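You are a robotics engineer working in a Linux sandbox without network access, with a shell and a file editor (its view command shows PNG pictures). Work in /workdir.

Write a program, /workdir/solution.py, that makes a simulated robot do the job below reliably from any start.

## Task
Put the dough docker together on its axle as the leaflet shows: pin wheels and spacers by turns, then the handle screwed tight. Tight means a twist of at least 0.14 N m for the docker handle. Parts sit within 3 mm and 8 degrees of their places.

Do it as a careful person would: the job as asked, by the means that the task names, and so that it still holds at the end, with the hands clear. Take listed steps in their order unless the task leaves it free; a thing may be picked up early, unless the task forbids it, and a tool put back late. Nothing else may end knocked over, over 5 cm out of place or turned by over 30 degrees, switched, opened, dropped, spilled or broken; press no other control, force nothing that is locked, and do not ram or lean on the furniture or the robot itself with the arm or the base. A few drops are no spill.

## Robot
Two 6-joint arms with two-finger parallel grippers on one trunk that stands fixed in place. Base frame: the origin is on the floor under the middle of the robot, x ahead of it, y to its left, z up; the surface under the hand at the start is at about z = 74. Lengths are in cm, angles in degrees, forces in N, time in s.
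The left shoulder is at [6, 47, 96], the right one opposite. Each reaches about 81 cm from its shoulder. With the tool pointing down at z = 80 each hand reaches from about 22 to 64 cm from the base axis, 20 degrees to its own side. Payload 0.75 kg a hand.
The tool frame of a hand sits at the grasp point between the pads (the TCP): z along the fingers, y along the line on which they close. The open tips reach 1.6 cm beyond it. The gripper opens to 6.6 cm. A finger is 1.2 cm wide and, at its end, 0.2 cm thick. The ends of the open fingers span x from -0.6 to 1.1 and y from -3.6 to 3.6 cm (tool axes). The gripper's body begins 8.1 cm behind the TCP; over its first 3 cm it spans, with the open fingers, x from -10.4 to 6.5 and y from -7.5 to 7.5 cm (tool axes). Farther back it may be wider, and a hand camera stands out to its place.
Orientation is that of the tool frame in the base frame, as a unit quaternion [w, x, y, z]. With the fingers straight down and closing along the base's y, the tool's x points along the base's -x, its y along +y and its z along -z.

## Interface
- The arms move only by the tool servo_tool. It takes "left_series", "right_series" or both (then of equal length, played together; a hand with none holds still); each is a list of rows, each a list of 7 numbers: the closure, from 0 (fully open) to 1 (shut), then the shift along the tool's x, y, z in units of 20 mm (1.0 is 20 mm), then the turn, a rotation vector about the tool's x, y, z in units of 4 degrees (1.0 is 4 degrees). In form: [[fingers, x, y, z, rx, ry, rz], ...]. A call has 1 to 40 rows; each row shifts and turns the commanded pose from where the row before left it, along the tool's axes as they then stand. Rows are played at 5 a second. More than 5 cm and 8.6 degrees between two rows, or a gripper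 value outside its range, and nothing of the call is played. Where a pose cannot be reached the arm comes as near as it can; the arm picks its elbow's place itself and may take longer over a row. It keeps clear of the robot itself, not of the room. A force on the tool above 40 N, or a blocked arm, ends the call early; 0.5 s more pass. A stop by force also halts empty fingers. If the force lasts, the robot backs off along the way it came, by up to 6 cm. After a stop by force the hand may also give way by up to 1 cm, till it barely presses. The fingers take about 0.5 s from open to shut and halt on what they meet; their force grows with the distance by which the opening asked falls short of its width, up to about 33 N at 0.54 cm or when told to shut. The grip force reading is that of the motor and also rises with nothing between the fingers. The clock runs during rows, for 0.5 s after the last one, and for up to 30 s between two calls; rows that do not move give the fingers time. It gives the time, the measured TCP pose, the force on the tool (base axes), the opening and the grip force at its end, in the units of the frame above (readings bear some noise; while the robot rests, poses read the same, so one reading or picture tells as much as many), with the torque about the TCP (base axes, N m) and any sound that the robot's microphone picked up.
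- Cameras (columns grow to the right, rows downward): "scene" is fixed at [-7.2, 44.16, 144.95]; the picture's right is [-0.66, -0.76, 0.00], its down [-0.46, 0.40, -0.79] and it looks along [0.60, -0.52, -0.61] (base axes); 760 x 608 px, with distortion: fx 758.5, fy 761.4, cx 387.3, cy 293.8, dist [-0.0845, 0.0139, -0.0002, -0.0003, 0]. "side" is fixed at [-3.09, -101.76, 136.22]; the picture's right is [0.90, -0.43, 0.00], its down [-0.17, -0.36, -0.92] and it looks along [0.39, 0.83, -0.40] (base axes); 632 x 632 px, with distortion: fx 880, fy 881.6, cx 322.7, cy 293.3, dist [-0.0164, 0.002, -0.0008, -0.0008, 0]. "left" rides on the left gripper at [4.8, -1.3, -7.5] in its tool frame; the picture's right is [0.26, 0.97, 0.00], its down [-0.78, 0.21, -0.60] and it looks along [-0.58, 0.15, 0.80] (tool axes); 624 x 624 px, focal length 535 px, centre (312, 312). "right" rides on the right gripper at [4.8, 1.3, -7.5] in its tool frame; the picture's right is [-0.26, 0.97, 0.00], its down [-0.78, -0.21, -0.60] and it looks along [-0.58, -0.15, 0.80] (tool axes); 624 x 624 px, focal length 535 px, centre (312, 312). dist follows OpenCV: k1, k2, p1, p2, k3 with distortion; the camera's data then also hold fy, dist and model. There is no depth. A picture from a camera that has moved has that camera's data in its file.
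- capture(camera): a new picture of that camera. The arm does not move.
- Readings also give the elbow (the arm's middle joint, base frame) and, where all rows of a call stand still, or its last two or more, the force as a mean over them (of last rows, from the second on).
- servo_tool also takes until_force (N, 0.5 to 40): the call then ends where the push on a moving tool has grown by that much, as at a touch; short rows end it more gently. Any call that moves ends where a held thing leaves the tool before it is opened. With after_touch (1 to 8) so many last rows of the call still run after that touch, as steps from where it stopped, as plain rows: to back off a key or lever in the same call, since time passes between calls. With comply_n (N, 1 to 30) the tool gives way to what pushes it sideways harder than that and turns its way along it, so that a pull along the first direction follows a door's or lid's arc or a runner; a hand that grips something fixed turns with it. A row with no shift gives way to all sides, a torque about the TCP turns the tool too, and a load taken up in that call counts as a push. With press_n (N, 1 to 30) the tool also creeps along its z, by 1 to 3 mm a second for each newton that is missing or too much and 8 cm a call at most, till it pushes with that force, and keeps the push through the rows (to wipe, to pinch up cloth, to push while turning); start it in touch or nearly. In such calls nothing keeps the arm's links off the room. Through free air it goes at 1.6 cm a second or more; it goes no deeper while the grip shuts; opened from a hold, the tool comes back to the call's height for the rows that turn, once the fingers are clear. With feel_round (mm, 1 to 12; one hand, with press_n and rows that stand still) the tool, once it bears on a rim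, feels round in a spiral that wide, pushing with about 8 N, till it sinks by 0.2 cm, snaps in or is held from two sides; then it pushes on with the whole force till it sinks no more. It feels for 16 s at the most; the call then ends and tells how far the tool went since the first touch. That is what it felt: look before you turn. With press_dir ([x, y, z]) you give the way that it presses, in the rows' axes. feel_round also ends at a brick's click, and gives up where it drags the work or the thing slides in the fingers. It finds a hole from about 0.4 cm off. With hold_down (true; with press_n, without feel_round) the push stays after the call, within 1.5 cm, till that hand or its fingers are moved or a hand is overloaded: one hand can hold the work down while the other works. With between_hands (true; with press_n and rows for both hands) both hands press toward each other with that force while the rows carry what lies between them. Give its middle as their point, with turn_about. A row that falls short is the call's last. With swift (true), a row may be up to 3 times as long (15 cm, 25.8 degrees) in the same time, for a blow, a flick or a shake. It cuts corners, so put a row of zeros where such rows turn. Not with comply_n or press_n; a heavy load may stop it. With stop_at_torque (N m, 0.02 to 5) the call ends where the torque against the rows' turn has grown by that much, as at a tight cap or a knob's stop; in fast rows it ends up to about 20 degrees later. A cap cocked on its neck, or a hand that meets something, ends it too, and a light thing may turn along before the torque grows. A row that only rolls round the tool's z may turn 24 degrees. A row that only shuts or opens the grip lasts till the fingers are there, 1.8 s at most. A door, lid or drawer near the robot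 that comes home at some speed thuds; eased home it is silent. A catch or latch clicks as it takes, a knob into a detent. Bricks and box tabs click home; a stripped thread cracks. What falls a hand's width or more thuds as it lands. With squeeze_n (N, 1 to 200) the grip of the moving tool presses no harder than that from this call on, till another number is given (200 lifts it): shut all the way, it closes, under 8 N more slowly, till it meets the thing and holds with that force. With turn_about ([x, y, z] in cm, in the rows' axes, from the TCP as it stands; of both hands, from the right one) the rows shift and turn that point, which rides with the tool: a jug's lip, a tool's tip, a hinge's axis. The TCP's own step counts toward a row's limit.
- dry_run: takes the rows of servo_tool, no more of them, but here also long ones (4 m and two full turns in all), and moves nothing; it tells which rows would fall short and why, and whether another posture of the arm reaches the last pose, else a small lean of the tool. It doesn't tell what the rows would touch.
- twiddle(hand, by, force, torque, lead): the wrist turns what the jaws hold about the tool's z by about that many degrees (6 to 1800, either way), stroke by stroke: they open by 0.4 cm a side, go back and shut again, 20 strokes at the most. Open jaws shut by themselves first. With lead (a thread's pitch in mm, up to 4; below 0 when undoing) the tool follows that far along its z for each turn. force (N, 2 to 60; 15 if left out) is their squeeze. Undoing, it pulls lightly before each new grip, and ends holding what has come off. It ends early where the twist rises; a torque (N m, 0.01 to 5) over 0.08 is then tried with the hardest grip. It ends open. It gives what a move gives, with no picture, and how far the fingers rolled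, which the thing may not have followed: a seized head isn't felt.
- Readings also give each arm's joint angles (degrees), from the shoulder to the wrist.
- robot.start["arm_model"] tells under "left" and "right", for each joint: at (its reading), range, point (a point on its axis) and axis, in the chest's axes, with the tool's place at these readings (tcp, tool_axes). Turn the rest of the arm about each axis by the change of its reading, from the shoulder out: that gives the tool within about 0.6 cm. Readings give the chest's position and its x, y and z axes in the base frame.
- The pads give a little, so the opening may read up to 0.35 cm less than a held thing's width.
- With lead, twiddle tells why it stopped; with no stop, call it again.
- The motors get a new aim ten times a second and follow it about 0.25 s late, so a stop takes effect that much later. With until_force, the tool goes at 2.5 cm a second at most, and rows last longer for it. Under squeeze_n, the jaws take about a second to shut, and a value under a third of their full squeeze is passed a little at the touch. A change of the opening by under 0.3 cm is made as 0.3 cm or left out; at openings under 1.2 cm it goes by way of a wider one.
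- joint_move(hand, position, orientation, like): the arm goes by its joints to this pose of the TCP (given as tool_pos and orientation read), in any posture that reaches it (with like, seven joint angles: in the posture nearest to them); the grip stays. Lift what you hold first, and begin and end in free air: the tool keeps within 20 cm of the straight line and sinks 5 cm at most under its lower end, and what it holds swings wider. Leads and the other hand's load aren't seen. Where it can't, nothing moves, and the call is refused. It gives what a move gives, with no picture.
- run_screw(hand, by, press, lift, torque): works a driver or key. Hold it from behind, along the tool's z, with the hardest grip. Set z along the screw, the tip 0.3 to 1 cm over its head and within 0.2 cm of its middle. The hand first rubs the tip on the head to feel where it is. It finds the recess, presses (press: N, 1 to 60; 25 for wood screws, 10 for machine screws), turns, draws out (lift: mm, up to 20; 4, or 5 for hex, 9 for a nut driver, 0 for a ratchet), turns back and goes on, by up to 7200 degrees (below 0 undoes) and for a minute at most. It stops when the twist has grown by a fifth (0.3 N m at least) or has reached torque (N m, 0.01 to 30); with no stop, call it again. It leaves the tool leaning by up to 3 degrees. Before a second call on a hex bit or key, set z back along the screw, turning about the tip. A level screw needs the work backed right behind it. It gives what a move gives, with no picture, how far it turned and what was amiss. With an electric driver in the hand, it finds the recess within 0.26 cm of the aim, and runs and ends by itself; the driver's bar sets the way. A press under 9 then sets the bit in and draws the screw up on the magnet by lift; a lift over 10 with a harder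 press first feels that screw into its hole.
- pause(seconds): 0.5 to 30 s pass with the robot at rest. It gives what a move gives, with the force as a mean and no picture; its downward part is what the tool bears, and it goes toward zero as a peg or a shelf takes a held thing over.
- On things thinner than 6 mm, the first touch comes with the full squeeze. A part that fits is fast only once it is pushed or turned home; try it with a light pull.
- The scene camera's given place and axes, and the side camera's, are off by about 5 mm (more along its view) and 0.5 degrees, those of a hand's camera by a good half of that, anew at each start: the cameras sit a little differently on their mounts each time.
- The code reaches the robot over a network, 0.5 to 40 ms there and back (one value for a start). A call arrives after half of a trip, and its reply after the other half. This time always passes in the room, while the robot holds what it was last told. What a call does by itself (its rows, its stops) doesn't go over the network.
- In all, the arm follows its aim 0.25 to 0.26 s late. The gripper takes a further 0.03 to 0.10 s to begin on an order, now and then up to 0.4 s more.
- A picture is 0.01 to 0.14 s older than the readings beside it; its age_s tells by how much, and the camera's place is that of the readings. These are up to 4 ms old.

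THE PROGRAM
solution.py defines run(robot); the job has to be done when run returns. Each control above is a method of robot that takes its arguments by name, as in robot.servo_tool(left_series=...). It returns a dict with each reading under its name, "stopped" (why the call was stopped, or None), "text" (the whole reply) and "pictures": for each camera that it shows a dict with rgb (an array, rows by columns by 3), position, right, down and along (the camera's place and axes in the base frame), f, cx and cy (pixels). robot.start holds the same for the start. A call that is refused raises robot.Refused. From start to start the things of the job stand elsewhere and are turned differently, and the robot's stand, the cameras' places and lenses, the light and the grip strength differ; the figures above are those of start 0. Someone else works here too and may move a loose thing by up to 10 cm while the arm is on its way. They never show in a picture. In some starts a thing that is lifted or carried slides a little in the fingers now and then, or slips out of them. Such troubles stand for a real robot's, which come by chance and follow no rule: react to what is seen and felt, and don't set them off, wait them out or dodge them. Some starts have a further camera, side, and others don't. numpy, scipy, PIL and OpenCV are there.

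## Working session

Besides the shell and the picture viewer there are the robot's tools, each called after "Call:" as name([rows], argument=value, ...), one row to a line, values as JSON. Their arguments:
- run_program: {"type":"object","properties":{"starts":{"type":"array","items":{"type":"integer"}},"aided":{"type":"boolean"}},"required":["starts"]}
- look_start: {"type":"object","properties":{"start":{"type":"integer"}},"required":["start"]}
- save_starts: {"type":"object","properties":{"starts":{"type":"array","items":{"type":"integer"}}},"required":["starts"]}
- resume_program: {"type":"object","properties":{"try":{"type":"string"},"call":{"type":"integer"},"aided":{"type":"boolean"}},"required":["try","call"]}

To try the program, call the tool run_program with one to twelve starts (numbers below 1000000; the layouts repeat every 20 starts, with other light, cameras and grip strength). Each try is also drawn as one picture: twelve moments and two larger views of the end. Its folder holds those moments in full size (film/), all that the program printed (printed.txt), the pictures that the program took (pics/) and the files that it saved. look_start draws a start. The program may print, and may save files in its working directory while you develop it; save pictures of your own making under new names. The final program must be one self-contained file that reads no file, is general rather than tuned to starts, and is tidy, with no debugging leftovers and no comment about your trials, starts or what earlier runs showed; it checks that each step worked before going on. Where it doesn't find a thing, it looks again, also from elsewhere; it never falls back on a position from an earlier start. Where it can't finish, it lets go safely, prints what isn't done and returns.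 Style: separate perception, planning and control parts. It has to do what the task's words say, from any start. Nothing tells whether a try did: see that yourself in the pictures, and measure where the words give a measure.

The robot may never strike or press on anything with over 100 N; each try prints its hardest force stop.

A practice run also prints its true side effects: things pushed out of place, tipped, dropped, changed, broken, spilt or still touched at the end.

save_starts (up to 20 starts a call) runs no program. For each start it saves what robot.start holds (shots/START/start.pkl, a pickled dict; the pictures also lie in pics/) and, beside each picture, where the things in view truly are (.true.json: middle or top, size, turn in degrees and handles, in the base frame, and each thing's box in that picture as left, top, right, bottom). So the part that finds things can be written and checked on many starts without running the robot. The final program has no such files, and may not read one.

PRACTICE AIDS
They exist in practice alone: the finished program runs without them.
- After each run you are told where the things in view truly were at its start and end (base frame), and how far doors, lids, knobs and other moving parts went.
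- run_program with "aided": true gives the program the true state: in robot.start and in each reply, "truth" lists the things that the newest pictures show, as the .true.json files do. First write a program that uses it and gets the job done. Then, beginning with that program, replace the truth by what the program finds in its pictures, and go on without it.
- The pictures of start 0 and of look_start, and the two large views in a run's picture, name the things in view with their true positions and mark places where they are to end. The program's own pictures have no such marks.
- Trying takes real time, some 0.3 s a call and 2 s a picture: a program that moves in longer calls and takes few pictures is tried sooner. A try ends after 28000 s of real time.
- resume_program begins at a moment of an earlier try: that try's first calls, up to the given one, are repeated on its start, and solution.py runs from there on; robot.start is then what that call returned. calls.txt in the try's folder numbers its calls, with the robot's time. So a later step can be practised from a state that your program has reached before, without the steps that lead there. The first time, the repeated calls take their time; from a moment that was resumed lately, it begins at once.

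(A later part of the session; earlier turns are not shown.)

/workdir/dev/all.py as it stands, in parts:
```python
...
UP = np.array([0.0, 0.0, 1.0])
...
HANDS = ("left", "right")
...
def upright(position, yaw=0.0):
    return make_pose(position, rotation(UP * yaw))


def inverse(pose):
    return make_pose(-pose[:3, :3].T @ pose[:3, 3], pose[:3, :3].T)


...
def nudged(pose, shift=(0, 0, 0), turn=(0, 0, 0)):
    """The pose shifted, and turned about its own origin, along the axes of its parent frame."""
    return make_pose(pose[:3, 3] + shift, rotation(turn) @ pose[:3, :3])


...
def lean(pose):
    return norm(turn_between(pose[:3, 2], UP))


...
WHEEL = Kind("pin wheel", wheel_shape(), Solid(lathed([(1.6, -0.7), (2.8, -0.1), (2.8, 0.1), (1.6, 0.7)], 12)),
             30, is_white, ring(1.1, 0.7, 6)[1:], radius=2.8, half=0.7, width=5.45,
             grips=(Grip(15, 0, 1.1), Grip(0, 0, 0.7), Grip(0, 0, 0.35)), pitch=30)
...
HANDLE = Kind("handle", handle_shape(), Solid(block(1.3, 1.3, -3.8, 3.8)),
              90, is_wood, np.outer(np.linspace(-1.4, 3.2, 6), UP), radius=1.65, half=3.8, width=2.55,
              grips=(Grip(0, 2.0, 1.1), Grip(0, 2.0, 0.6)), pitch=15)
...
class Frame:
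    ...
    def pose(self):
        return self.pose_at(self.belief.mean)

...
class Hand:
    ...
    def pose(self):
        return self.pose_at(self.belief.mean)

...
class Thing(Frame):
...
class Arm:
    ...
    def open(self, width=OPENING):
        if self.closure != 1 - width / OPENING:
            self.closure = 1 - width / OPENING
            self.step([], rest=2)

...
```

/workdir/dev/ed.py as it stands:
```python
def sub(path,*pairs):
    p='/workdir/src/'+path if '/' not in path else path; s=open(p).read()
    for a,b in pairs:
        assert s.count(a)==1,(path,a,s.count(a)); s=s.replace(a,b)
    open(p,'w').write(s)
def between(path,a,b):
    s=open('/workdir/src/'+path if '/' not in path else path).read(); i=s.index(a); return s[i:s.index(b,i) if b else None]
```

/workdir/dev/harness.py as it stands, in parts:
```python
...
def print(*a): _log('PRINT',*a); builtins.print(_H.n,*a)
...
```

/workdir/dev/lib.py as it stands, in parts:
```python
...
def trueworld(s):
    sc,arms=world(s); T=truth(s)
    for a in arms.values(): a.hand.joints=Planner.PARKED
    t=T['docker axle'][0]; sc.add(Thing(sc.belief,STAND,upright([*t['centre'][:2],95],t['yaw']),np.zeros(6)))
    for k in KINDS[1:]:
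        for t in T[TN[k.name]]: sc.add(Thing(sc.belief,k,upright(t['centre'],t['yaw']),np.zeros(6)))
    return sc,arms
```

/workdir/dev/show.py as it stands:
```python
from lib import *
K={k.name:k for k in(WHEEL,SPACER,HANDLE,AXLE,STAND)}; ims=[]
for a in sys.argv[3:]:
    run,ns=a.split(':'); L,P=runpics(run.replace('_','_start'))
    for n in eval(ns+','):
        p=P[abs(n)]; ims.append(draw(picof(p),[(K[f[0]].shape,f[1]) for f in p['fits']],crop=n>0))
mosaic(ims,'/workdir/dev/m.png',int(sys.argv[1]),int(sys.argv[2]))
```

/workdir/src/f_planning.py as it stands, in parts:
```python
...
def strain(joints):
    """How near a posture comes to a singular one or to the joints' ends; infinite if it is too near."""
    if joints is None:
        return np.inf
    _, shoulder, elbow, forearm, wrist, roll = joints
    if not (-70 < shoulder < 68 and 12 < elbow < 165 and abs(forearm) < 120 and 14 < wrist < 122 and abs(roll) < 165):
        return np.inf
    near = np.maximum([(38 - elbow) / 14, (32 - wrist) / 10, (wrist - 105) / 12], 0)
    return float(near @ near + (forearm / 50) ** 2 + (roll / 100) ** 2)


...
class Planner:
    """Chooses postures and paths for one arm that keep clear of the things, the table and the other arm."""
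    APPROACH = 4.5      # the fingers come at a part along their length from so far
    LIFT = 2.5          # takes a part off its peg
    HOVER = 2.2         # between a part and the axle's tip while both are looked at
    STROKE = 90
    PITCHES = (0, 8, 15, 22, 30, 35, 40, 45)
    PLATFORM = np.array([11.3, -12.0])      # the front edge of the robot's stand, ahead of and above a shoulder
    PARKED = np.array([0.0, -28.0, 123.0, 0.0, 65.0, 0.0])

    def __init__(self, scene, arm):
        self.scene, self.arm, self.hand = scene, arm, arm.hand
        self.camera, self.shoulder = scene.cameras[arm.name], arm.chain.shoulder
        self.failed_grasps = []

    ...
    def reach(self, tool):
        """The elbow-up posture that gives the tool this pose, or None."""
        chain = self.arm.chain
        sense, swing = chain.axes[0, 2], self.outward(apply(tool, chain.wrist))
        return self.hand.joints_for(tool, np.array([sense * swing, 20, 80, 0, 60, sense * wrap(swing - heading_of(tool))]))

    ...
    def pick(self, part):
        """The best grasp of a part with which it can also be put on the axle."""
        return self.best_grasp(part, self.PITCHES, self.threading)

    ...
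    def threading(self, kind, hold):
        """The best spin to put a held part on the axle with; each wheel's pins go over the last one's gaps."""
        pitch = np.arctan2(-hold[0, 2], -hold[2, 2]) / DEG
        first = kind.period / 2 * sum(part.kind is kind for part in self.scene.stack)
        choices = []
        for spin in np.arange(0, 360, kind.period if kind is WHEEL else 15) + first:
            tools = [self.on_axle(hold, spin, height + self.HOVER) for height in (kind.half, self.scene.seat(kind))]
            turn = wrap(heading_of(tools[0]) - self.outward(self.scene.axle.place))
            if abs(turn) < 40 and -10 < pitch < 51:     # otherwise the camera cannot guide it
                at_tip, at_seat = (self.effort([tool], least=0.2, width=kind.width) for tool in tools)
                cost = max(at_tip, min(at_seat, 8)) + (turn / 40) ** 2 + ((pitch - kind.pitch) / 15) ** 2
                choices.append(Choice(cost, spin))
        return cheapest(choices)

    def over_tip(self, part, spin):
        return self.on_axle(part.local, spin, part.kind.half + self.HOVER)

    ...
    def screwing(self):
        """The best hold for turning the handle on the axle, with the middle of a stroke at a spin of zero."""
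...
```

```bash
cd /workdir/dev && export OMP_NUM_THREADS=1 OPENBLAS_NUM_THREADS=1; head -50 ../runs/017_start155/log.txt | cut -c1-190; echo ......; awk '$1>=225 && $1<=305' ../runs/017_start157/log.txt | cut -c1-190
```

```text
0    path left [[34, 47, 104]] [  0. -28. 123.   0.  65.   0.]
1    path right [[34, -47, 104]] [  0. -28. 123.   0.  65.   0.]
4    cand side axle's stand False [0.59]
4    path right [[34, -20, 104]] [44.  6. 86.  0. 88.  5.]
6    cand right axle's stand False [0.79]
6    add axle's stand [ 44.79 -15.14  95.  ] lean 0.0 yaw 0.0 TRUE [45.5, -15.5, 84.9] -90.0 0
6    cand right pin wheel False [0.78]
6    add pin wheel [48.14  6.5  76.13] lean 0.4 yaw 0.3 TRUE [48.6, 6.1, 76.7] -60.0 0
6    cand right spacer False [0.91, 0.91]
6    add spacer [ 37.85 -27.25  75.8 ] lean 1.6 yaw -0.2 TRUE [38.3, -27.4, 76.5] -10.0 0
6    add spacer [ 45.27 -28.54  75.97] lean 1.1 yaw 0.1 TRUE [45.7, -28.8, 76.5] -10.0 0
6    cand right handle False [0.57]
6    add handle [ 34.76 -22.61  80.04] lean 3.6 yaw 79.4 TRUE [53.4, -34.2, 79.8] -100.0 0
6    path right [[34, -21, 100]] [ 43.  -2. 105.  -3.  65.   4.]
8    see right axle's stand fixed 0.82 sh 1.00 ev 0.97 [ 44.71 -15.15  94.99] lean 0.0 yaw -0.2 TRUE [45.5, -15.5, 84.9] -90.0 0
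8    see right pin wheel loose 0.76 sh 0.64 ev 0.91 [47.67  6.62 76.35] lean 0.5 yaw 1.1 TRUE [48.6, 6.1, 76.7] -60.0 0
8    see right spacer loose 0.92 sh 1.00 ev 1.07 [ 45.41 -28.15  76.19] lean 1.2 yaw 0.1 TRUE [45.7, -28.8, 76.5] -10.0 0
8    path right [[34, -46, 104]] [  0. -28. 123.   0.  65.   0.]
9    path left [[35, -3, 97]] [60. 30. 67. -1. 60.  2.]
11    see left axle's stand fixed 0.80 sh 1.00 ev 0.95 [ 45.38 -15.2   94.98] lean 0.0 yaw -0.9 TRUE [45.5, -15.5, 84.9] -90.0 0
11    see left spacer loose 0.92 sh 1.00 ev 1.07 [ 45.54 -28.6   76.16] lean 1.1 yaw 0.1 TRUE [45.7, -28.8, 76.5] -10.0 0
11    NOT left handle loose 0.10 sh 1.00 ev 0.25 [ 35.25 -22.54  80.1 ] lean 3.6 yaw 78.3 TRUE [53.4, -34.2, 79.8] -100.0 0
11    path left [[35, 47, 105]] [  0. -28. 123.   0.  65.   0.]
14    cand side pin wheel False [0.73, 0.72, 0.72, 0.7]
14    path left [[27, 17, 97]] [ 53.   4. 104.   0.  75.   1.]
16    see left axle's stand fixed 0.71 sh 0.86 ev 0.86 [ 45.5  -15.3   94.97] lean 0.0 yaw -0.8 TRUE [45.5, -15.5, 84.9] -90.0 0
16    see left pin wheel loose 0.79 sh 1.00 ev 0.94 [48.87  6.06 76.62] lean 0.2 yaw -0.3 TRUE [48.6, 6.1, 76.7] -60.0 0
16    see left spacer loose 0.81 sh 1.00 ev 0.96 [ 45.6  -28.61  76.24] lean 1.0 yaw 0.1 TRUE [45.7, -28.8, 76.5] -10.0 0
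16    cand left pin wheel False [0.89, 0.84, 0.82, 0.87]
16    add pin wheel [34.58 13.34 76.73] lean 0.9 yaw 10.9 TRUE [34.2, 13.3, 76.7] -49.0 0
16    add pin wheel [40.26  4.77 76.56] lean 0.5 yaw 18.9 TRUE [39.9, 4.8, 76.7] -71.0 0
16    add pin wheel [43.27 14.55 76.71] lean 0.7 yaw 21.8 TRUE [42.9, 14.6, 76.7] -38.0 0
16    add pin wheel [31.47  3.58 76.68] lean 0.6 yaw 7.9 TRUE [31.2, 3.5, 76.7] -82.0 0
16    cand left spacer False [0.7, 0.69]
16    path left [[35, 47, 105]] [  0. -28. 123.   0.  65.   0.]
17    path right [[29, -35, 97]] [ 28. -17. 126.  -3.  71.   5.]
19    see right spacer loose 0.92 sh 1.00 ev 1.07 [ 38.45 -27.43  76.18] lean 0.9 yaw -0.2 TRUE [38.3, -27.4, 76.5] -10.0 0
19    see right spacer loose 0.89 sh 1.00 ev 1.04 [ 45.88 -28.78  76.23] lean 0.8 yaw 0.1 TRUE [45.7, -28.8, 76.5] -10.0 0
19    cand right spacer False [0.93, 0.92]
19    add spacer [ 44.55 -36.67  76.05] lean 1.4 yaw 0.1 TRUE [44.3, -36.6, 76.5] -10.0 0
19    add spacer [ 37.03 -35.26  76.2 ] lean 1.8 yaw -0.0 TRUE [36.9, -35.3, 76.5] -10.0 0
19    path right [[31, 8, 87]] [67. 47. 52. -3. 68.  2.]
21    see right pin wheel loose 0.86 sh 1.00 ev 1.01 [34.66 13.17 76.48] lean 0.5 yaw 10.8 TRUE [34.2, 13.3, 76.7] -49.0 0
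21    see right pin wheel loose 0.80 sh 0.85 ev 0.95 [43.4  14.4  76.47] lean 0.3 yaw 21.8 TRUE [42.9, 14.6, 76.7] -38.0 0
21 PICK right pin wheel [34.64 13.18 76.55] lean 0.5 yaw 10.8 pitch 30 turn -9 tool 30 tcp [-0.02 -0.02  0.56] real 162
21    path right [[33, 11, 81]] [ 68.  51.  63. -11.  37.  17.]
23    see right pin wheel loose 0.83 sh 1.00 ev 0.98 [34.62 13.21 76.54] lean 0.5 yaw 10.7 TRUE [34.2, 13.3, 76.7] -49.0 0
24    glide True [-0.23  0.13 -0.09 -0.11  0.62  0.05] F [-1.3 -5.7  0.9] w 6.6
27    settle 3 True [-0.    0.    0.02 -0.09 -0.79  0.86]
28    glide True [ 0.02  0.28  0.64  0.78 -0.5   0.24] F [-1.3 -5.3  2.3] w 6.6
......
225    see right spacer held 0.72 sh 0.79 ev 0.87 [ 46.22 -10.82  94.68] lean 0.4 yaw -46.0 TRUE [45.4, -10.5, 94.7] -23.0 3
225 THREAD spacer True [0. 0. 0.] [-0.11  0.04 -0.76]
227    glide True [ 0.    0.04  0.02 -0.36  0.41 -0.04] F [-0.2 -0.8  1.4] w 2.16
230    glide True [-0.04 -0.04 -0.16 -0.01  0.11 -0.06] F [ 1.6  1.1 -1.1] w 6.58
231    see right spacer fixed 0.90 sh 0.64 ev 1.05 [ 46.34 -10.85  89.03] lean 0.1 yaw -45.8 TRUE [45.5, -10.5, 89.1] -23.0 0
231    see right axle fixed 0.77 sh 0.34 ev 0.89 [ 46.33 -10.86  94.94] lean 0.0 yaw -0.8 TRUE [45.5, -10.5, 84.9] -90.0 0
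231    see right pin wheel fixed 0.74 sh 0.75 ev 0.86 [ 46.33 -10.87  87.85] lean 0.1 yaw -30.5 TRUE [45.5, -10.5, 87.9] -90.0 0
231    path right [[38, -18, 98], [34, -47, 104]] [  0. -28. 123.   0.  65.   0.]
232    path left [[53, 11, 87]] [36. 45. 56.  2. 71. -1.]
234    see left pin wheel loose 0.86 sh 1.00 ev 1.01 [58.92  7.73 76.56] lean 0.1 yaw 6.3 TRUE [57.8, 8.3, 76.7] -53.0 0
234 PICK left pin wheel [58.92  7.73 76.56] lean 0.1 yaw 6.3 pitch 40 turn -32 tool 40 tcp [-0.03  0.12  0.55] real 695
234    path left [[58, 11, 81]] [ 26.  50.  69.  47.  42. -74.]
236    see left pin wheel loose 0.81 sh 1.00 ev 0.96 [58.92  7.69 76.56] lean 0.2 yaw 6.2 TRUE [57.8, 8.3, 76.7] -53.0 0
237    glide True [ 0.17  0.22 -0.09  0.13 -0.19  0.02] F [-4.4  2.3  0.6] w 6.6
238    settle 1 True [ 0.02  0.01  0.02 -0.71  0.58  0.28]
239    glide True [ 0.1  -0.02  0.03 -0.04  0.06 -0.01] F [-4.2  2.   1.7] w 6.6
239    settle 0 True [ 0.1  -0.02  0.03 -0.04  0.06 -0.01]
240    shut 5.34
241    glide True [-0.28  0.12 -0.43  0.27  0.32 -0.32] F [ 4.9 -1.5 -2.1] w 5.34
242    see left pin wheel held 0.75 sh 0.99 ev 0.90 [58.78  7.7  78.69] lean 0.5 yaw 6.0 TRUE [57.6, 8.3, 78.8] -53.0 0
242    path left [[58, 7, 84], [42, -10, 107], [43, -12, 98]] [56. 48. 38.  5. 58. -6.]
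244    see left pin wheel held 0.77 sh 0.99 ev 0.92 [ 42.14 -11.57  96.85] lean 0.9 yaw 13.8 TRUE [40.9, -11.1, 96.9] -46.0 1
244    see left axle fixed 0.77 sh 0.31 ev 0.89 [ 46.39 -10.95  94.93] lean 0.0 yaw -0.8 TRUE [45.5, -10.5, 84.9] -90.0 0
244    path left [[42, -12, 101], [46, -11, 98]] [52. 59. 15.  7. 70. -9.]
245   !! ['left hand out of reach, approached as far as the arm can: row 4 (row 4: the arm is stretched; short by 1.0 cm and 0.0 degrees)']
246    see left pin wheel held 0.77 sh 0.99 ev 0.92 [ 46.43 -10.74  98.92] lean 0.4 yaw 15.1 TRUE [45.9, -10.9, 100.3] -45.0 2
246    NOT left axle fixed 0.30 sh 0.07 ev 0.42 [ 46.39 -10.95  94.93] lean 0.0 yaw -0.8 TRUE [45.5, -10.5, 84.9] -90.0 0
247    glide True [-0.09 -0.03  0.57 -0.7  -0.47 -0.06] F [ 2.7 -2.4  0.7] w 5.34
252    settle 5 True [-0.    0.03  0.8  -0.13 -0.52 -0.02]
260    settle 8 False [-0.2  -0.11  0.35 -0.07  0.1  -0.33]
260    from [-0.2  -0.11  0.15] F [-3.3  3.3 -0.4]
263    sink 3 [-0.05 -0.24  0.04] F [-1.   1.1  5.5]
264    see left pin wheel held 0.82 sh 0.99 ev 0.97 [ 46.34 -11.18  95.67] lean 0.4 yaw 13.7 TRUE [45.2, -10.5, 95.7] -46.0 1
264 PRINT Trying again, as a place is out of reach.
264    path left [[42, -4, 99], [35, -1, 80]] [58. 38. 86. -1. 37.  5.]
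267    glide True [ 0.09 -0.15  0.26 -0.28 -0.47 -0.12] F [-1.4  0.5  1. ] w 5.34
268    settle 1 True [-0.01 -0.01 -0.03  0.12 -0.16  0.01]
271    glide True [ 0.12 -0.   -0.01  0.11 -0.01 -0.02] F [ 1.9 -3.4 -0.9] w 6.6
271 PUTDOWN [33.91  0.57 80.  ] tool 23
271    path left [[37, -8, 97]] [ 66.  40.  53. -24.  66.  48.]
273    NOT left pin wheel fixed 0.15 sh 0.94 ev 0.25 [ 46.37 -10.95  90.23] lean 0.0 yaw -0.8 TRUE [45.5, -10.5, 87.9] -90.0 0
273    path left [[24, -3, 95]] [71. 31. 67. -6. 77. 42.]
275    see left axle's stand fixed 0.75 sh 0.78 ev 0.90 [ 46.36 -10.93  94.93] lean 0.0 yaw -0.9 TRUE [45.5, -10.5, 84.9] -90.0 0
275    see left handle loose 0.73 sh 1.00 ev 0.88 [ 51.98 -26.34  79.67] lean 0.4 yaw 22.0 TRUE [51.3, -25.9, 79.8] -67.0 0
275    cand left pin wheel True [0.88]
275    add pin wheel [34.82 -0.75 74.68] lean 0.5 yaw 19.8 TRUE [33.8, -0.4, 74.7] -40.0 0
275    path left [[35, 47, 104]] [  0. -28. 123.   0.  65.   0.]
276    path right [[31, -6, 85]] [60. 25. 96.  0. 46.  5.]
278    see right pin wheel loose 0.71 sh 1.00 ev 0.86 [52.37 15.64 76.57] lean 0.0 yaw -2.2 TRUE [51.1, 16.1, 76.7] -31.0 0
278    see right pin wheel loose 0.87 sh 1.00 ev 1.02 [34.72 -0.71 74.75] lean 0.3 yaw 19.7 TRUE [33.8, -0.4, 74.7] -40.0 0
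278 PICK right pin wheel [34.72 -0.71 74.75] lean 0.3 yaw 19.7 pitch 22 turn -8 tool 22 tcp [-0.2  -0.12  1.25] real 795
278    path right [[34, -2, 80]] [61. 34. 95. -7. 30. 19.]
280    NOT right pin wheel loose 0.01 sh 1.00 ev 0.01 [34.72 -0.71 74.75] lean 0.3 yaw 19.7 TRUE [29.8, -5.3, 74.7] -28.0 0
280 PRINT Trying again, as the pin wheel is no longer where it was.
280    path right [[39, -12, 99]] [ 54.  13.  91. -18.  59.  52.]
282    NOT right pin wheel fixed 0.11 sh 0.92 ev 0.11 [ 46.34 -10.96  90.23] lean 0.0 yaw -0.9 TRUE [45.5, -10.5, 87.9] -90.0 0
282    path right [[30, -12, 97]] [56. 13. 90.  1. 76. 41.]
284    see right axle's stand fixed 0.74 sh 0.72 ev 0.89 [ 46.33 -10.96  94.93] lean 0.0 yaw -0.9 TRUE [45.5, -10.5, 84.9] -90.0 0
284    cand right pin wheel True [0.89]
284    add pin wheel [30.65 -5.51 74.56] lean 0.5 yaw 1.4 TRUE [29.8, -5.3, 74.7] -28.0 0
284    path right [[27, -10, 85]] [ 62.  16. 112.   0.  40.   5.]
286    see right pin wheel loose 0.65 sh 1.00 ev 0.80 [52.36 15.58 76.56] lean 0.0 yaw -2.2 TRUE [51.1, 16.1, 76.7] -31.0 0
286    see right pin wheel loose 0.88 sh 1.00 ev 1.03 [30.63 -5.45 74.69] lean 0.3 yaw 1.3 TRUE [29.8, -5.3, 74.7] -28.0 0
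286 PICK right pin wheel [30.63 -5.45 74.69] lean 0.3 yaw 1.3 pitch 15 turn 2 tool 15 tcp [-0.04 -0.07  1.27] real 818
286    path right [[30, -7, 80]] [ 60.  28. 104.   2.  34.  -0.]
288    see right pin wheel loose 0.89 sh 1.00 ev 1.04 [30.64 -5.46 74.69] lean 0.2 yaw 1.4 TRUE [29.8, -5.3, 74.7] -28.0 0
289    glide True [ 0.03  0.06  0.14 -0.39 -0.02  0.36] F [-2.  -3.3  1.1] w 6.58
289    settle 0 True [ 0.03  0.06  0.14 -0.39 -0.02  0.36]
290    glide True [ 0.02  0.12 -0.06  0.02 -0.06  0.14] F [-2.2 -3.5  1.8] w 6.58
295    settle 5 True [ 0.11  0.03 -0.03 -0.57 -0.3   0.43]
296    shut 5.52
297    glide True [-0.01 -0.06 -0.01 -0.32  0.13  0.  ] F [-0.5 -1.  -2.7] w 5.52
298    see right pin wheel held 0.82 sh 0.98 ev 0.97 [30.74 -5.42 77.28] lean 0.5 yaw 1.5 TRUE [29.9, -5.2, 77.3] -28.0 1
298    path right [[31, -5, 83], [42, -19, 101], [49, -13, 98]] [38. 27. 66.  2. 72. -5.]
300    see right pin wheel held 0.76 sh 0.98 ev 0.91 [ 48.54 -13.46  97.1 ] lean 0.5 yaw -16.1 TRUE [47.7, -13.0, 97.2] -45.0 0
300    see right axle fixed 0.78 sh 0.32 ev 0.90 [ 46.34 -10.97  94.93] lean 0.1 yaw -0.9 TRUE [45.5, -10.5, 84.9] -90.0 0
300    path right [[46, -11, 99]] [42. 27. 67.  1. 72. -0.]
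302    see right pin wheel held 0.78 sh 0.99 ev 0.93 [ 46.34 -10.84  97.9 ] lean 0.5 yaw -15.5 TRUE [45.5, -10.4, 98.0] -45.0 0
302    NOT right axle fixed 0.00 sh 0.00 ev 0.12 [ 46.34 -10.97  94.93] lean 0.1 yaw -0.9 TRUE [45.5, -10.5, 84.9] -90.0 0
302    see right pin wheel fixed 0.84 sh 0.30 ev 0.96 [ 46.31 -10.95  87.84] lean 0.1 yaw -31.0 TRUE [45.5, -10.5, 87.9] -90.0 0
303    glide True [ 0.1  -0.1  -0.01 -0.06 -0.34  0.07] F [0.4 0.1 0.6] w 5.52
304    settle 1 True [-0.07  0.03  1.02  0.82 -0.42 -0.01]
```

```bash
cd /workdir/dev && awk '$1>=230 && $1<=345' ../runs/017_start154/log.txt | grep -v -e "fixed" -e "spacer" -e "handle"| cut -c1-190
```

```text
231    glide True [ 0.06  0.01  0.11 -0.04  0.12  0.07] F [ 0.7  0.6 -1.8] w 6.59
232    path right [[45, -21, 99], [35, -12, 102], [38, -9, 87]] [50. 25. 91. -2. 53.  3.]
234    see right pin wheel loose 0.88 sh 1.00 ev 1.03 [43.08 -5.01 76.63] lean 0.5 yaw 3.2 TRUE [43.1, -5.4, 76.7] -87.0 0
234 PICK right pin wheel [43.08 -5.01 76.63] lean 0.5 yaw 3.2 pitch 22 turn -0 tool 22 tcp [0.03 0.03 0.56] real 672
234    path right [[42, -6, 81]] [49. 35. 89. -2. 35.  2.]
236    see right pin wheel loose 0.87 sh 1.00 ev 1.02 [43.05 -5.03 76.63] lean 0.4 yaw 3.3 TRUE [43.1, -5.4, 76.7] -87.0 0
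237    glide True [-0.09  0.08 -0.   -0.13 -0.06  0.13] F [-2.2 -3.   2.1] w 6.59
237    settle 0 True [-0.09  0.08 -0.   -0.13 -0.06  0.13]
238    glide True [-0.    0.07 -0.03  0.02  0.01  0.07] F [-2.5 -2.9  1. ] w 6.59
238    settle 0 True [-0.    0.07 -0.03  0.02  0.01  0.07]
239    shut 5.32
240    glide True [-0.14 -0.12 -0.47 -0.31  0.48  0.15] F [ 0.4  0.5 -2.6] w 5.32
241    see right pin wheel held 0.77 sh 0.99 ev 0.92 [42.98 -5.06 78.69] lean 0.5 yaw 3.5 TRUE [43.0, -5.5, 78.8] -87.0 0
241    path right [[40, -8, 94], [47, -23, 102], [47, -23, 98]] [30. 10. 95. -1. 54.  1.]
243    see right pin wheel held 0.74 sh 0.97 ev 0.89 [ 47.37 -23.43  97.31] lean 8.3 yaw -14.5 TRUE [47.3, -23.9, 97.3] -106.0 9
243    path right [[46, -20, 99]] [31. 11. 93.  8. 57. -0.]
244   !! ['heard: thud', 'stopped in row 4 (right hand): the held thing left the tool; the commanded pose is now the measured one']
244 PRINT Trying again, as the arm was held up on its way.
244    path right [[45, -20, 103], [28, 7, 81]] [65. 42. 77. 10. 42. -4.]
245 PRINT Trying again, as the part is not between the fingers.
248    glide True [-0.   -0.01  0.19  0.16 -0.35  0.16] F [ 1.7  3.4 -1. ] w 6.59
248    path right [[38, -19, 99]] [ 49.   1. 105. -21.  59.  54.]
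250    path right [[28, -19, 97]] [ 51.   2. 104.  -1.  75.  41.]
252    cand right pin wheel True [0.85]
252    add pin wheel [ 39.46 -16.29  74.78] lean 5.2 yaw 24.0 TRUE [39.4, -16.7, 74.9] -126.0 6
252    path right [[30, -9, 87]] [ 58.  18. 103.  -2.  48.   3.]
254    see right pin wheel loose 0.89 sh 1.00 ev 1.04 [34.36 -3.88 76.57] lean 0.4 yaw 22.3 TRUE [34.4, -4.2, 76.7] -98.0 0
254 PICK right pin wheel [34.36 -3.88 76.57] lean 0.4 yaw 22.3 pitch 22 turn 11 tool 22 tcp [0.03 0.03 0.56] real 728
254    path right [[34, -5, 81]] [ 54.  29. 101.   8.  30. -19.]
256    see right pin wheel loose 0.87 sh 1.00 ev 1.02 [34.35 -3.91 76.57] lean 0.4 yaw 22.4 TRUE [34.4, -4.2, 76.7] -98.0 0
257    glide True [-0.03 -0.06 -0.14  0.05  0.04  0.44] F [-1.2 -1.9  1.4] w 6.59
257    settle 0 True [-0.03 -0.06 -0.14  0.05  0.04  0.44]
258    glide True [ 0.   -0.16 -0.   -0.24 -0.22 -0.01] F [-1.4 -2.2  0.9] w 6.59
259    settle 1 True [-0.07  0.07  0.02  0.46  0.33 -0.71]
260    shut 5.33
261    glide True [ 0.13  0.1  -0.02 -0.04 -0.43  0.4 ] F [ 1.3  0.5 -2.9] w 5.33
262    see right pin wheel held 0.74 sh 0.99 ev 0.89 [34.51 -3.78 79.04] lean 0.2 yaw 22.6 TRUE [34.5, -4.1, 79.2] -98.0 0
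262    path right [[34, -3, 84], [46, -24, 107], [47, -23, 98]] [30. 10. 95. -1. 54.  1.]
264    see right pin wheel held 0.66 sh 0.99 ev 0.81 [ 47.16 -23.29  97.07] lean 0.6 yaw -14.9 TRUE [47.1, -23.8, 97.1] -135.0 0
264    path right [[46, -20, 98]] [35. 10. 94. -3. 55.  7.]
266    see right pin wheel held 0.68 sh 0.99 ev 0.83 [ 45.54 -19.88  97.87] lean 0.5 yaw -14.2 TRUE [45.5, -20.4, 97.9] -134.0 0
267    glide True [ 0.05  0.03  0.12  0.11 -0.17 -0.22] F [ 0.3 -0.7  1.1] w 5.33
268    settle 1 True [-0.01 -0.02  1.16  0.68 -1.01 -0.23]
271    settle 3 True [ 0.02  0.04  0.43  0.24 -0.61 -0.22]
271    from [0.03 0.04 0.23] F [-0.8  0.5  1.7]
273    sink 2 [-0.05 -0.06 -0.82] F [-0.8 -0.5  0.3]
274    see right pin wheel held 0.74 sh 0.99 ev 0.89 [ 45.5  -20.05  94.85] lean 0.7 yaw -14.6 TRUE [45.4, -20.6, 94.8] -135.0 0
274 THREAD pin wheel True [0. 0. 0.] [-0.05 -0.05 -0.82]
276    glide True [ 0.04  0.01  0.1   0.16 -0.16 -0.1 ] F [0.1 0.3 1.5] w 5.33
279    glide True [ 0.02 -0.05  0.15  0.16 -0.38  0.07] F [ 1.5  1.2 -1.9] w 6.59
280    path right [[37, -26, 98], [31, -43, 87]] [ 10. -15. 145.  -2.  39.   5.]
282    path right [[37, -44, 82]] [ -5.   9. 131.  22.  40. -97.]
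286    glide True [ 0.03 -0.02  0.09 -0.1   0.33  0.08] F [ 0.  -0.2  1. ] w 4.4
286    settle 0 True [ 0.03 -0.02  0.09 -0.1   0.33  0.08]
287    glide True [ 0.08 -0.01  0.08  0.06 -0.32 -0.  ] F [0.9 0.  1.3] w 4.4
287    settle 0 True [ 0.08 -0.01  0.08  0.06 -0.32 -0.  ]
288    shut 2.31
289    glide True [ 0.03 -0.01 -0.   -0.09 -0.27  0.2 ] F [ 0.9 -0.5 -1.2] w 2.31
290    path right [[47, -23, 98]] [30. 14. 88. -1. 64.  1.]
292    path right [[47, -23, 102], [46, -20, 99]] [35. 14. 87. -3. 65.  6.]
295    glide True [ 0.02  0.05  0.08  0.43 -0.22 -0.08] F [0.3 0.2 1.3] w 2.31
299    settle 4 True [-0.11 -0.02  0.86  0.74 -0.78 -0.02]
307    settle 8 True [-0.    0.07  0.48  0.55 -0.72  0.14]
307    from [0.01 0.08 0.28] F [ 2.7  1.8 -0.1]
310    sink 3 [ 0.03  0.07 -0.86] F [-0.7 -0.7  0.6]
313    glide True [ 0.07  0.08  0.02  0.12 -0.38  0.23] F [ 0.9 -0.1  1.1] w 2.31
316    glide True [ 0.1   0.05 -0.01  0.22  0.25 -0.22] F [-0.5  1.1 -1.2] w 6.59
317    path right [[37, -25, 100], [34, -20, 86]] [ 45.  10. 119.  -2.  40.   4.]
319    see right pin wheel loose 0.84 sh 1.00 ev 0.99 [ 39.47 -16.32  74.79] lean 5.7 yaw 24.2 TRUE [39.4, -16.7, 74.9] -126.0 6
319 PICK right pin wheel [ 39.47 -16.32  74.79] lean 5.7 yaw 24.2 pitch 30 turn -78 tool 35 tcp [-0.2   0.35  1.21] real 855
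319    path right [[37, -15, 80]] [ 61.  35.  98. -44.  59. 127.]
321    see right pin wheel loose 0.85 sh 1.00 ev 1.00 [ 39.4  -16.27  74.82] lean 6.1 yaw 24.1 TRUE [39.4, -16.7, 74.9] -126.0 6
322    glide True [-0.11 -0.1  -0.14  0.1   0.12  0.22] F [0.3 0.9 1.5] w 6.59
322    settle 0 True [-0.11 -0.1  -0.14  0.1   0.12  0.22]
323    glide True [ 0.01  0.09  0.08 -0.18 -0.1   0.03] F [-0.7 -2.   1.5] w 6.59
323    settle 0 True [ 0.01  0.09  0.08 -0.18 -0.1   0.03]
324    shut 3.09
327    glide True [-0.02  0.    0.01 -0.07  0.07 -0.4 ] F [-0.1 -0.1 -1.6] w 6.59
327 PRINT Trying again, as the fingers did not close squarely on the pin wheel.
327    path right [[37, -15, 84], [41, -27, 101]] [ 22.  -3. 105.  17.  61. -48.]
329    path right [[34, -33, 97]] [ 26.  -6. 113.  -1.  73. -33.]
331    cand right pin wheel True [0.77]
331    add pin wheel [ 39.58 -16.09  74.8 ] lean 6.5 yaw -5.7 TRUE [39.6, -16.6, 74.9] -126.0 7
331    path right [[34, -20, 86]] [ 45.  11. 118.  -2.  40.   4.]
333    see right pin wheel loose 0.84 sh 1.00 ev 0.99 [ 39.6  -16.14  74.83] lean 6.7 yaw -5.6 TRUE [39.6, -16.6, 74.9] -126.0 7
333 PICK right pin wheel [ 39.6  -16.14  74.83] lean 6.7 yaw -5.6 pitch 22 turn -108 tool 27 tcp [-0.12  0.2   1.25] real 893
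333    path right [[37, -16, 89], [38, -14, 80]] [ 56.  39.  86. -28.  68. 137.]
335    see right pin wheel loose 0.85 sh 1.00 ev 1.00 [ 39.6  -16.08  74.82] lean 6.9 yaw -5.8 TRUE [39.6, -16.6, 74.9] -126.0 7
336    glide True [0.18 0.09 0.12 0.39 0.14 0.05] F [ 0.5 -0.3  1.3] w 6.59
336    settle 0 True [0.18 0.09 0.12 0.39 0.14 0.05]
337    glide True [ 0.06 -0.01  0.11 -0.11  0.17 -0.12] F [0.6 0.4 0.6] w 6.59
338    settle 1 True [ 0.05 -0.04 -0.01 -0.12  0.18 -0.2 ]
339    shut 5.52
340    glide True [-0.13 -0.08 -0.24 -0.    0.1  -0.32] F [ 1.3  2.3 -2.6] w 5.52
341    see right pin wheel held 0.76 sh 0.99 ev 0.91 [ 39.39 -16.17  77.07] lean 6.6 yaw -6.2 TRUE [39.4, -16.7, 77.1] -127.0 6
341    path right [[33, -21, 81], [39, -28, 101], [47, -23, 98]] [30. 10. 94. -1. 55.  1.]
343    see right pin wheel held 0.75 sh 0.99 ev 0.90 [ 47.15 -22.77  97.2 ] lean 0.2 yaw 91.0 TRUE [47.1, -23.3, 97.2] -29.0 0
343    path right [[45, -20, 99]] [35. 10. 93. -3. 56.  7.]
345    see right pin wheel held 0.74 sh 0.99 ev 0.89 [ 45.59 -20.21  97.99] lean 0.2 yaw 90.5 TRUE [45.5, -20.7, 98.0] -30.0 0
```

```bash
cd /workdir/dev && export OMP_NUM_THREADS=1 OPENBLAS_NUM_THREADS=1; python3 show.py 3 480 017_155:-6,6,-11 017_154:321,-325+4,335; python3 - <<'E'
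import pickle
L=pickle.load(open('/workdir/runs/017_start157/log.pkl','rb'))
for n in range(243,265):
    c,a,r=L['calls'][n-1]
    if c!='capture': print(n,r['left_joint angles'],r['left_tool_pos'],len(a['left_series']))
E
```

```text
243 [56.2, 47.5, 0.0, 39.8, 5.0, 58.0, -6.3] [42.3, -9.89, 96.98] 20
245 [52.3, 59.1, 0.0, 13.8, 6.5, 71.1, -8.4] [46.65, -9.04, 99.05] 6
247 [52.3, 54.7, 0.0, 26.0, 7.6, 63.1, -10.2] [46.54, -9.27, 97.44] 5
248 [52.3, 54.5, 0.0, 26.6, 7.3, 62.6, -10.3] [46.61, -9.23, 97.32] 1
249 [52.3, 53.6, 0.0, 29.6, 7.4, 60.6, -10.4] [46.58, -9.18, 96.58] 1
250 [52.3, 55.2, 0.0, 28.6, 7.4, 61.2, -10.3] [46.58, -9.22, 95.28] 1
251 [52.3, 54.7, 0.0, 29.2, 7.5, 60.8, -10.4] [46.6, -9.21, 95.59] 1
252 [52.3, 54.5, 0.0, 28.1, 7.3, 61.5, -10.4] [46.63, -9.21, 96.37] 1
253 [52.3, 54.3, 0.0, 28.4, 7.3, 61.0, -10.4] [46.68, -9.27, 96.51] 1
254 [52.3, 53.8, 0.0, 30.3, 7.6, 60.0, -10.5] [46.56, -9.22, 96.02] 1
255 [52.3, 55.1, 0.0, 27.2, 7.4, 62.2, -10.3] [46.59, -9.28, 96.26] 1
256 [52.3, 53.9, 0.0, 30.5, 7.4, 59.9, -10.5] [46.6, -9.18, 95.78] 1
257 [52.3, 54.4, 0.0, 28.5, 7.2, 61.0, -10.4] [46.7, -9.26, 96.38] 1
258 [52.3, 54.2, 0.0, 28.8, 7.2, 61.0, -10.4] [46.63, -9.22, 96.33] 1
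259 [52.3, 54.5, 0.0, 28.3, 7.2, 61.2, -10.4] [46.64, -9.26, 96.28] 1
260 [52.3, 55.0, 0.0, 27.9, 7.9, 61.7, -10.6] [46.43, -9.36, 95.94] 1
261 [52.4, 55.7, 0.0, 26.7, 7.9, 62.4, -10.6] [46.46, -9.42, 95.82] 1
262 [52.4, 55.2, 0.0, 27.8, 7.9, 61.4, -10.7] [46.49, -9.45, 95.8] 1
263 [52.4, 55.4, 0.0, 27.4, 7.7, 61.4, -10.7] [46.59, -9.47, 95.82] 1
```

View /workdir/dev/m.png

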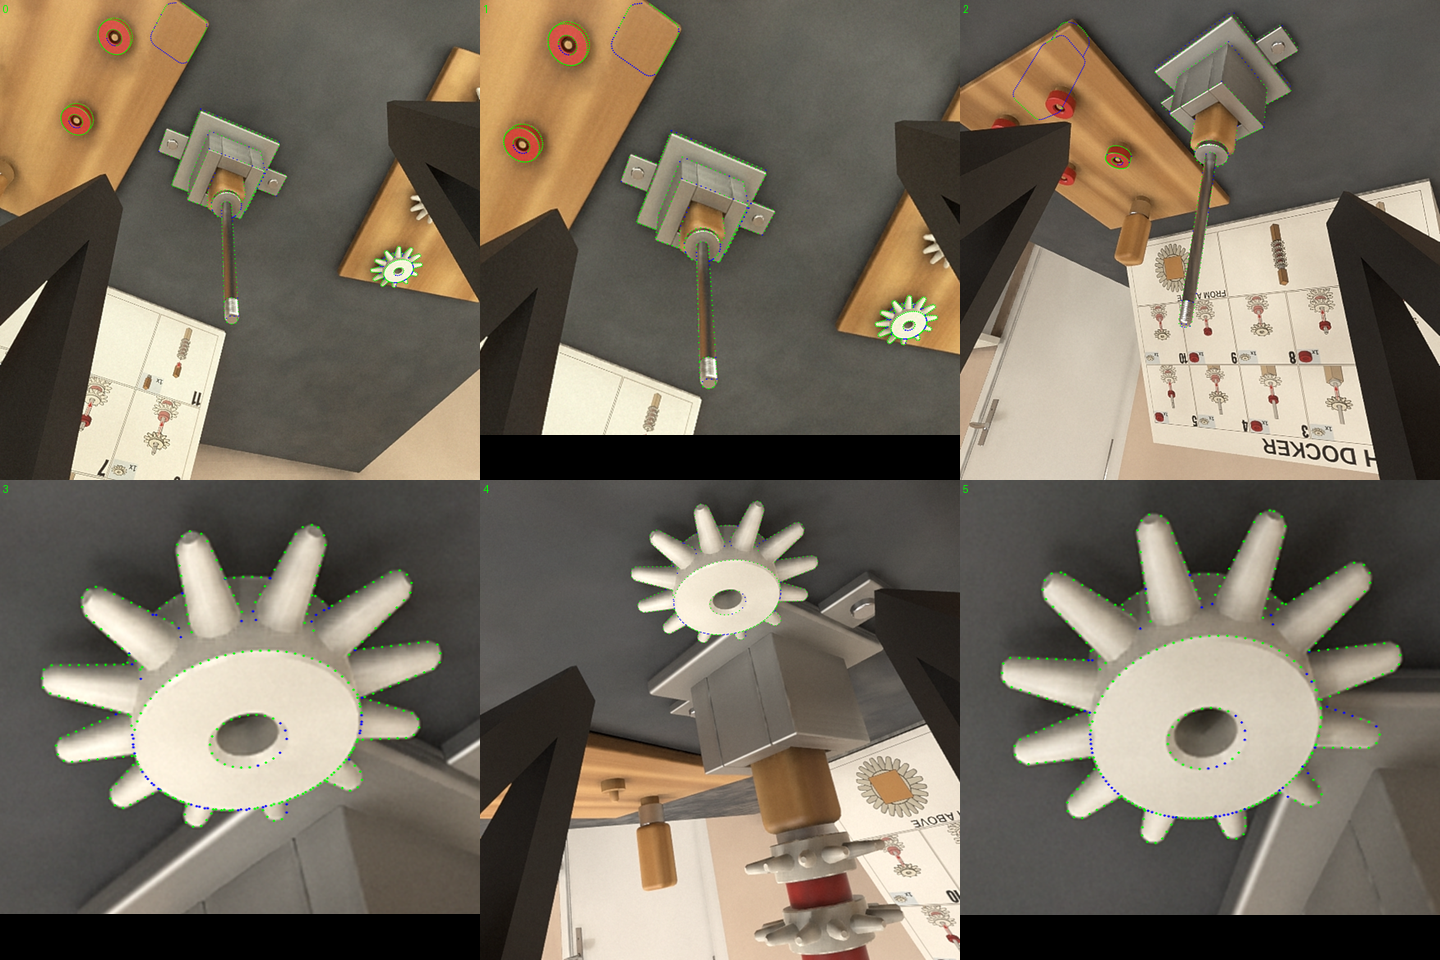

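```bash
cd /workdir/runs && for k in "axle's stand" "pin wheel" spacer handle; do echo "$k: $(grep -hE "cand (left|right) $k" 01[47]*/log.txt | sed 's/.*\[//; s/\]//' | tr ',' '\n' | tr -d ' ' | sort -n | head -14 | tr '\n' ' ')"; done; for k in "axle's stand fixed" "axle fixed" "pin wheel loose" "pin wheel held" "pin wheel fixed" "spacer loose" "spacer held" "spacer fixed" "handle loose" "handle held" "handle fixed"; do echo "$k: $(grep -hE "see (left|right) $k" 017*/log.txt | sed 's/.* ev //; s/ .*//' | sort -n | head -12 | tr '\n' ' ') NOT: $(grep -hE "NOT (left|right) $k" 017*/log.txt | sed 's/.* ev //; s/ .*//' | sort -nr | head -5 | tr '\n' ' ')"; done; grep -h "cand s.* axle's" 017*/log.txt; grep -c "THREAD.*False" 017*/log.txt
```

```text
axle's stand: 0.72 0.75 0.76 0.77 0.77 0.78 0.78 0.79 0.79 0.79 0.8 0.81 0.81 0.83 
pin wheel: 0.64 0.7 0.7 0.71 0.71 0.71 0.72 0.72 0.73 0.73 0.73 0.73 0.73 0.74 
spacer: 0.53 0.55 0.56 0.57 0.6 0.6 0.6 0.61 0.64 0.65 0.65 0.68 0.69 0.69 
handle: 0.51 0.51 0.52 0.52 0.52 0.57 0.59 0.62 0.64 0.68 0.68 0.69 0.69 0.69 
axle's stand fixed: 0.80 0.82 0.84 0.85 0.85 0.85 0.86 0.86 0.86 0.87 0.87 0.87  NOT: 
axle fixed: 0.70 0.70 0.71 0.73 0.74 0.74 0.74 0.74 0.75 0.75 0.76 0.77  NOT: 0.45 0.42 0.12 0.12 0.12 
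pin wheel loose: 0.80 0.82 0.84 0.84 0.84 0.86 0.86 0.86 0.86 0.86 0.86 0.87  NOT: 0.01 
pin wheel held: 0.80 0.80 0.81 0.81 0.81 0.82 0.82 0.82 0.82 0.82 0.82 0.82  NOT: 0.15 
pin wheel fixed: 0.72 0.72 0.72 0.75 0.76 0.77 0.77 0.77 0.78 0.79 0.80 0.83  NOT: 0.25 0.20 0.12 0.11 0.11 
spacer loose: 0.92 0.96 0.96 0.99 0.99 1.00 1.00 1.01 1.02 1.02 1.02 1.03  NOT: 
spacer held: 0.78 0.82 0.82 0.82 0.83 0.85 0.85 0.85 0.85 0.85 0.86 0.86  NOT: 
spacer fixed: 1.02 1.03 1.03 1.05 1.05 1.05 1.05 1.05 1.05 1.05 1.06 1.06  NOT: 0.28 
handle loose: 0.82 0.83 0.84 0.88 0.88 0.88 0.89 0.89 0.89 0.89 0.89 0.90  NOT: 0.28 0.25 0.22 
handle held: 0.85 0.87 0.92 0.95 0.96 0.96 0.96 0.97 0.97 0.98 0.98 0.99  NOT: 
handle fixed: 0.91 0.97 0.99 1.01 1.02 1.02 1.03 1.03 1.04 1.05 1.06 1.06  NOT: 0.15 
4    cand side axle's stand False [0.6]
4    cand side axle's stand False [0.65]
4    cand side axle's stand False [0.72]
4    cand side axle's stand False [0.72]
4    cand side axle's stand False [0.69]
4    cand side axle's stand False [0.78]
4    cand side axle's stand False [0.64]
4    cand side axle's stand False [0.59]
4    cand side axle's stand False [0.78]
4    cand side axle's stand False [0.58]
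4    cand side axle's stand False [0.71]
4    cand side axle's stand False [0.68]
017_start140/log.txt:0
017_start141/log.txt:0
017_start144/log.txt:0
017_start145/log.txt:0
017_start146/log.txt:0
017_start149/log.txt:0
017_start154/log.txt:0
017_start155/log.txt:0
017_start156/log.txt:0
017_start157/log.txt:0
017_start158/log.txt:0
017_start159/log.txt:0
```

```bash
cd /workdir/runs && for r in 017*; do echo "== $r"; grep -E -A1 "cand (left|right) handle|cand (scene|side) axle" $r/log.txt | grep -v -e "^--" -e path | cut -c1-140; grep -m1 PICK $r/log.txt | cut -c1-20; done
```

```text
== 017_start140
4    cand side axle's stand False [0.6]
11    cand left handle False [0.69]
21    cand right handle False [0.75]
21    add handle [ 62.64 -30.37  79.64] lean 0.6 yaw 78.1 TRUE [63.1, -30.2, 79.8] -100.0 0
23 PICK right pin wh
== 017_start141
4    cand side axle's stand False [0.65]
6    cand right handle False [0.62]
6    add handle [ 47.14 -34.09  79.5 ] lean 0.3 yaw 80.0 TRUE [47.4, -34.4, 79.8] -102.0 0
29 PICK right pin wh
== 017_start144
4    cand side axle's stand False [0.72]
11    cand left handle False [0.69]
11    add handle [ 52.88 -20.27  79.43] lean 0.3 yaw -1.7 TRUE [52.5, -20.2, 79.8] -94.0 0
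21 PICK right pin wh
== 017_start145
4    cand side axle's stand False [0.72]
11    cand left handle False [0.78]
11    add handle [ 42.83 -43.75  79.48] lean 1.5 yaw 74.9 TRUE [43.0, -43.5, 79.8] -100.0 0
23 PICK right pin wh
== 017_start146
4    cand side axle's stand False [0.69]
11    cand left handle False [0.68]
11    add handle [ 50.18 -28.45  79.52] lean 0.6 yaw -0.0 TRUE [50.0, -28.8, 79.8] -91.0 0
21 PICK right pin wh
== 017_start149
4    cand side axle's stand False [0.78]
11    cand left handle False [0.8]
18    cand left handle False [0.8]
18    cand left spacer False [0.78, 0.73, 0.74]
21    cand right handle False [0.89]
21    add handle [ 53.65 -41.04  79.52] lean 0.6 yaw 56.2 TRUE [53.7, -40.5, 79.8] -123.0 0
23 PICK right pin wh
== 017_start154
4    cand side axle's stand False [0.64]
11    cand left handle False [0.81]
18    cand left handle False [0.76]
23    cand right handle False [0.85]
23    add handle [ 53.97 -43.66  79.6 ] lean 0.9 yaw 73.8 TRUE [53.7, -44.1, 79.8] -106.0 0
27 PICK right pin wh
== 017_start155
4    cand side axle's stand False [0.59]
6    cand right handle False [0.57]
6    add handle [ 34.76 -22.61  80.04] lean 3.6 yaw 79.4 TRUE [53.4, -34.2, 79.8] -100.0 0
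342    cand right handle True [0.77]
342    add handle [ 53.73 -34.28  79.83] lean 0.3 yaw 79.1 TRUE [53.4, -34.1, 79.8] -100.0 0
21 PICK right pin wh
== 017_start156
4    cand side axle's stand False [0.78]
11    cand left handle False [0.78]
11    add handle [ 46.91 -16.63  79.37] lean 1.2 yaw 18.9 TRUE [46.8, -16.5, 79.8] -74.0 0
23 PICK right pin wh
== 017_start157
4    cand side axle's stand False [0.58]
6    cand right handle False [0.69]
6    add handle [ 50.61 -27.15  79.38] lean 0.7 yaw 19.9 TRUE [51.3, -25.9, 79.8] -67.0 0
25 PICK right pin wh
== 017_start158
4    cand side axle's stand False [0.71]
11    cand left handle False [0.8]
11    add handle [ 48.19 -22.15  79.39] lean 0.6 yaw 19.3 TRUE [48.7, -22.2, 79.8] -70.0 0
25 PICK right pin wh
== 017_start159
4    cand side axle's stand False [0.68]
11    cand left handle False [0.74]
11    add handle [ 47.66 -34.1   79.42] lean 1.5 yaw 13.6 TRUE [47.7, -33.9, 79.8] -75.0 0
23 PICK right pin wh
```

```bash
cd /workdir/dev && export OMP_NUM_THREADS=1 OPENBLAS_NUM_THREADS=1 && python3 - <<'E'
from ed import *
sub('f_planning.py',('12 < elbow < 165','22 < elbow < 165'),('(38 - elbow) / 14','(42 - elbow) / 11'),('PITCHES = (0, 8, 15, 22, 30, 35, 40, 45)','PITCHES = (0, 8, 15, 22, 30, 35, 40, 45, 49)'),('-10 < pitch < 51','-10 < pitch < 53'))
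E
cat > p4.py <<'E'
from lib import *
import multiprocessing as mp
def one(s):
    sc,arms=trueworld(s); P={h:Planner(sc,a) for h,a in arms.items()}; out=[]; t0=time.time()
    for p in [p for p in sc.loose if p.kind is WHEEL]+[sc.loose[-1]]:
        k=p.kind; c=[(g.cost,h,g) for h in HANDS if (g:=P[h].pick(p))]
        if not c: out.append(k.name+' NONE'); continue
        cost,h,g=min(c,key=lambda x:x[0]); hold=min([inverse(g.plan)@f for f in k.faces],key=lambda x:x[2,2]); p2=Thing(sc.belief,k,hold,np.zeros(6),arms[h].hand)
        th=P[h].threading(k,hold); e=P[h].reach(P[h].over_tip(p2,th.plan))[2]; e2=P[h].reach(nudged(p.pose@g.plan,UP*2.5))[2]
        if min(e,e2)<45: out.append(f"{k.name[0]}{h[0].upper()}{180-lean(g.plan):.0f}:{cost:.1f} e{e:.0f}/{e2:.0f}")
    sc.stack.append(Thing(sc.belief,HANDLE,upright(UP*2.9),np.zeros(6),sc.axle))
    out.append(str([(round(c.cost,1),round(180-lean(c.plan))%180) for h in HANDS if (c:=P[h].screwing())]))
    return f"{s} {'side' in sc.cameras} {list(sc.cameras)[0]} "+' '.join(out)
for l in mp.Pool(2).imap(one,range(20)): print(l,flush=True)
E
time python3 p4.py
```

```text
0 True scene pL40:3.2 e40/85 pL40:2.4 e40/77 pL40:3.2 e40/61 pL40:2.5 e40/54 hR22:1.0 e34/67 [(5.5, 30)]
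1 True scene pR30:1.3 e95/45 pR30:1.1 e95/44 [(0.3, 0)]
2 True scene pL30:2.3 e43/96 pL30:2.0 e43/100 pR30:1.5 e101/41 pL30:2.5 e43/108 [(10.8, 45), (0.3, 0)]
3 True scene pR30:1.1 e86/44 [(8.1, 40), (1.1, 8)]
4 True scene pR30:0.9 e73/44 [(4.0, 22), (2.9, 22)]
5 True scene [(0.3, 0)]
6 True scene pL30:1.1 e36/81 pR35:1.2 e82/40 pL30:2.2 e36/92 hR15:0.2 e39/99 [(13.1, 49), (2.6, 22)]
7 True scene [(4.9, 30), (0.3, 0)]
8 True scene [(0.3, 0)]
9 True scene [(0.3, 0)]
10 True scene [(0.3, 0)]
11 True scene pL30:1.5 e43/91 pL30:2.5 e43/99 pL30:2.3 e43/99 [(10.8, 45), (0.3, 0)]
12 True scene [(0.3, 0)]
13 True scene [(0.3, 0)]
14 True scene [(0.3, 0)]
15 True scene pR30:1.3 e95/44 pR40:5.5 e96/40 [(0.3, 0)]
16 True scene pR30:1.6 e82/39 [(1.7, 15), (1.4, 15)]
17 True scene pR30:0.6 e86/38 pL40:3.4 e30/65 pR40:3.2 e92/43 pL45:3.8 e44/73 [(0.9, 8)]
18 True scene pL30:1.8 e36/92 pL30:0.5 e36/70 pL30:2.3 e36/97 pL30:1.7 e36/83 hR15:0.1 e40/95 [(13.2, 49), (2.6, 22)]
19 True scene pL35:1.4 e37/71 pL35:2.6 e37/80 pL35:2.4 e37/72 [(0.3, 0)]
real	1m17.796s
user	2m27.506s
sys	0m0.694s
```

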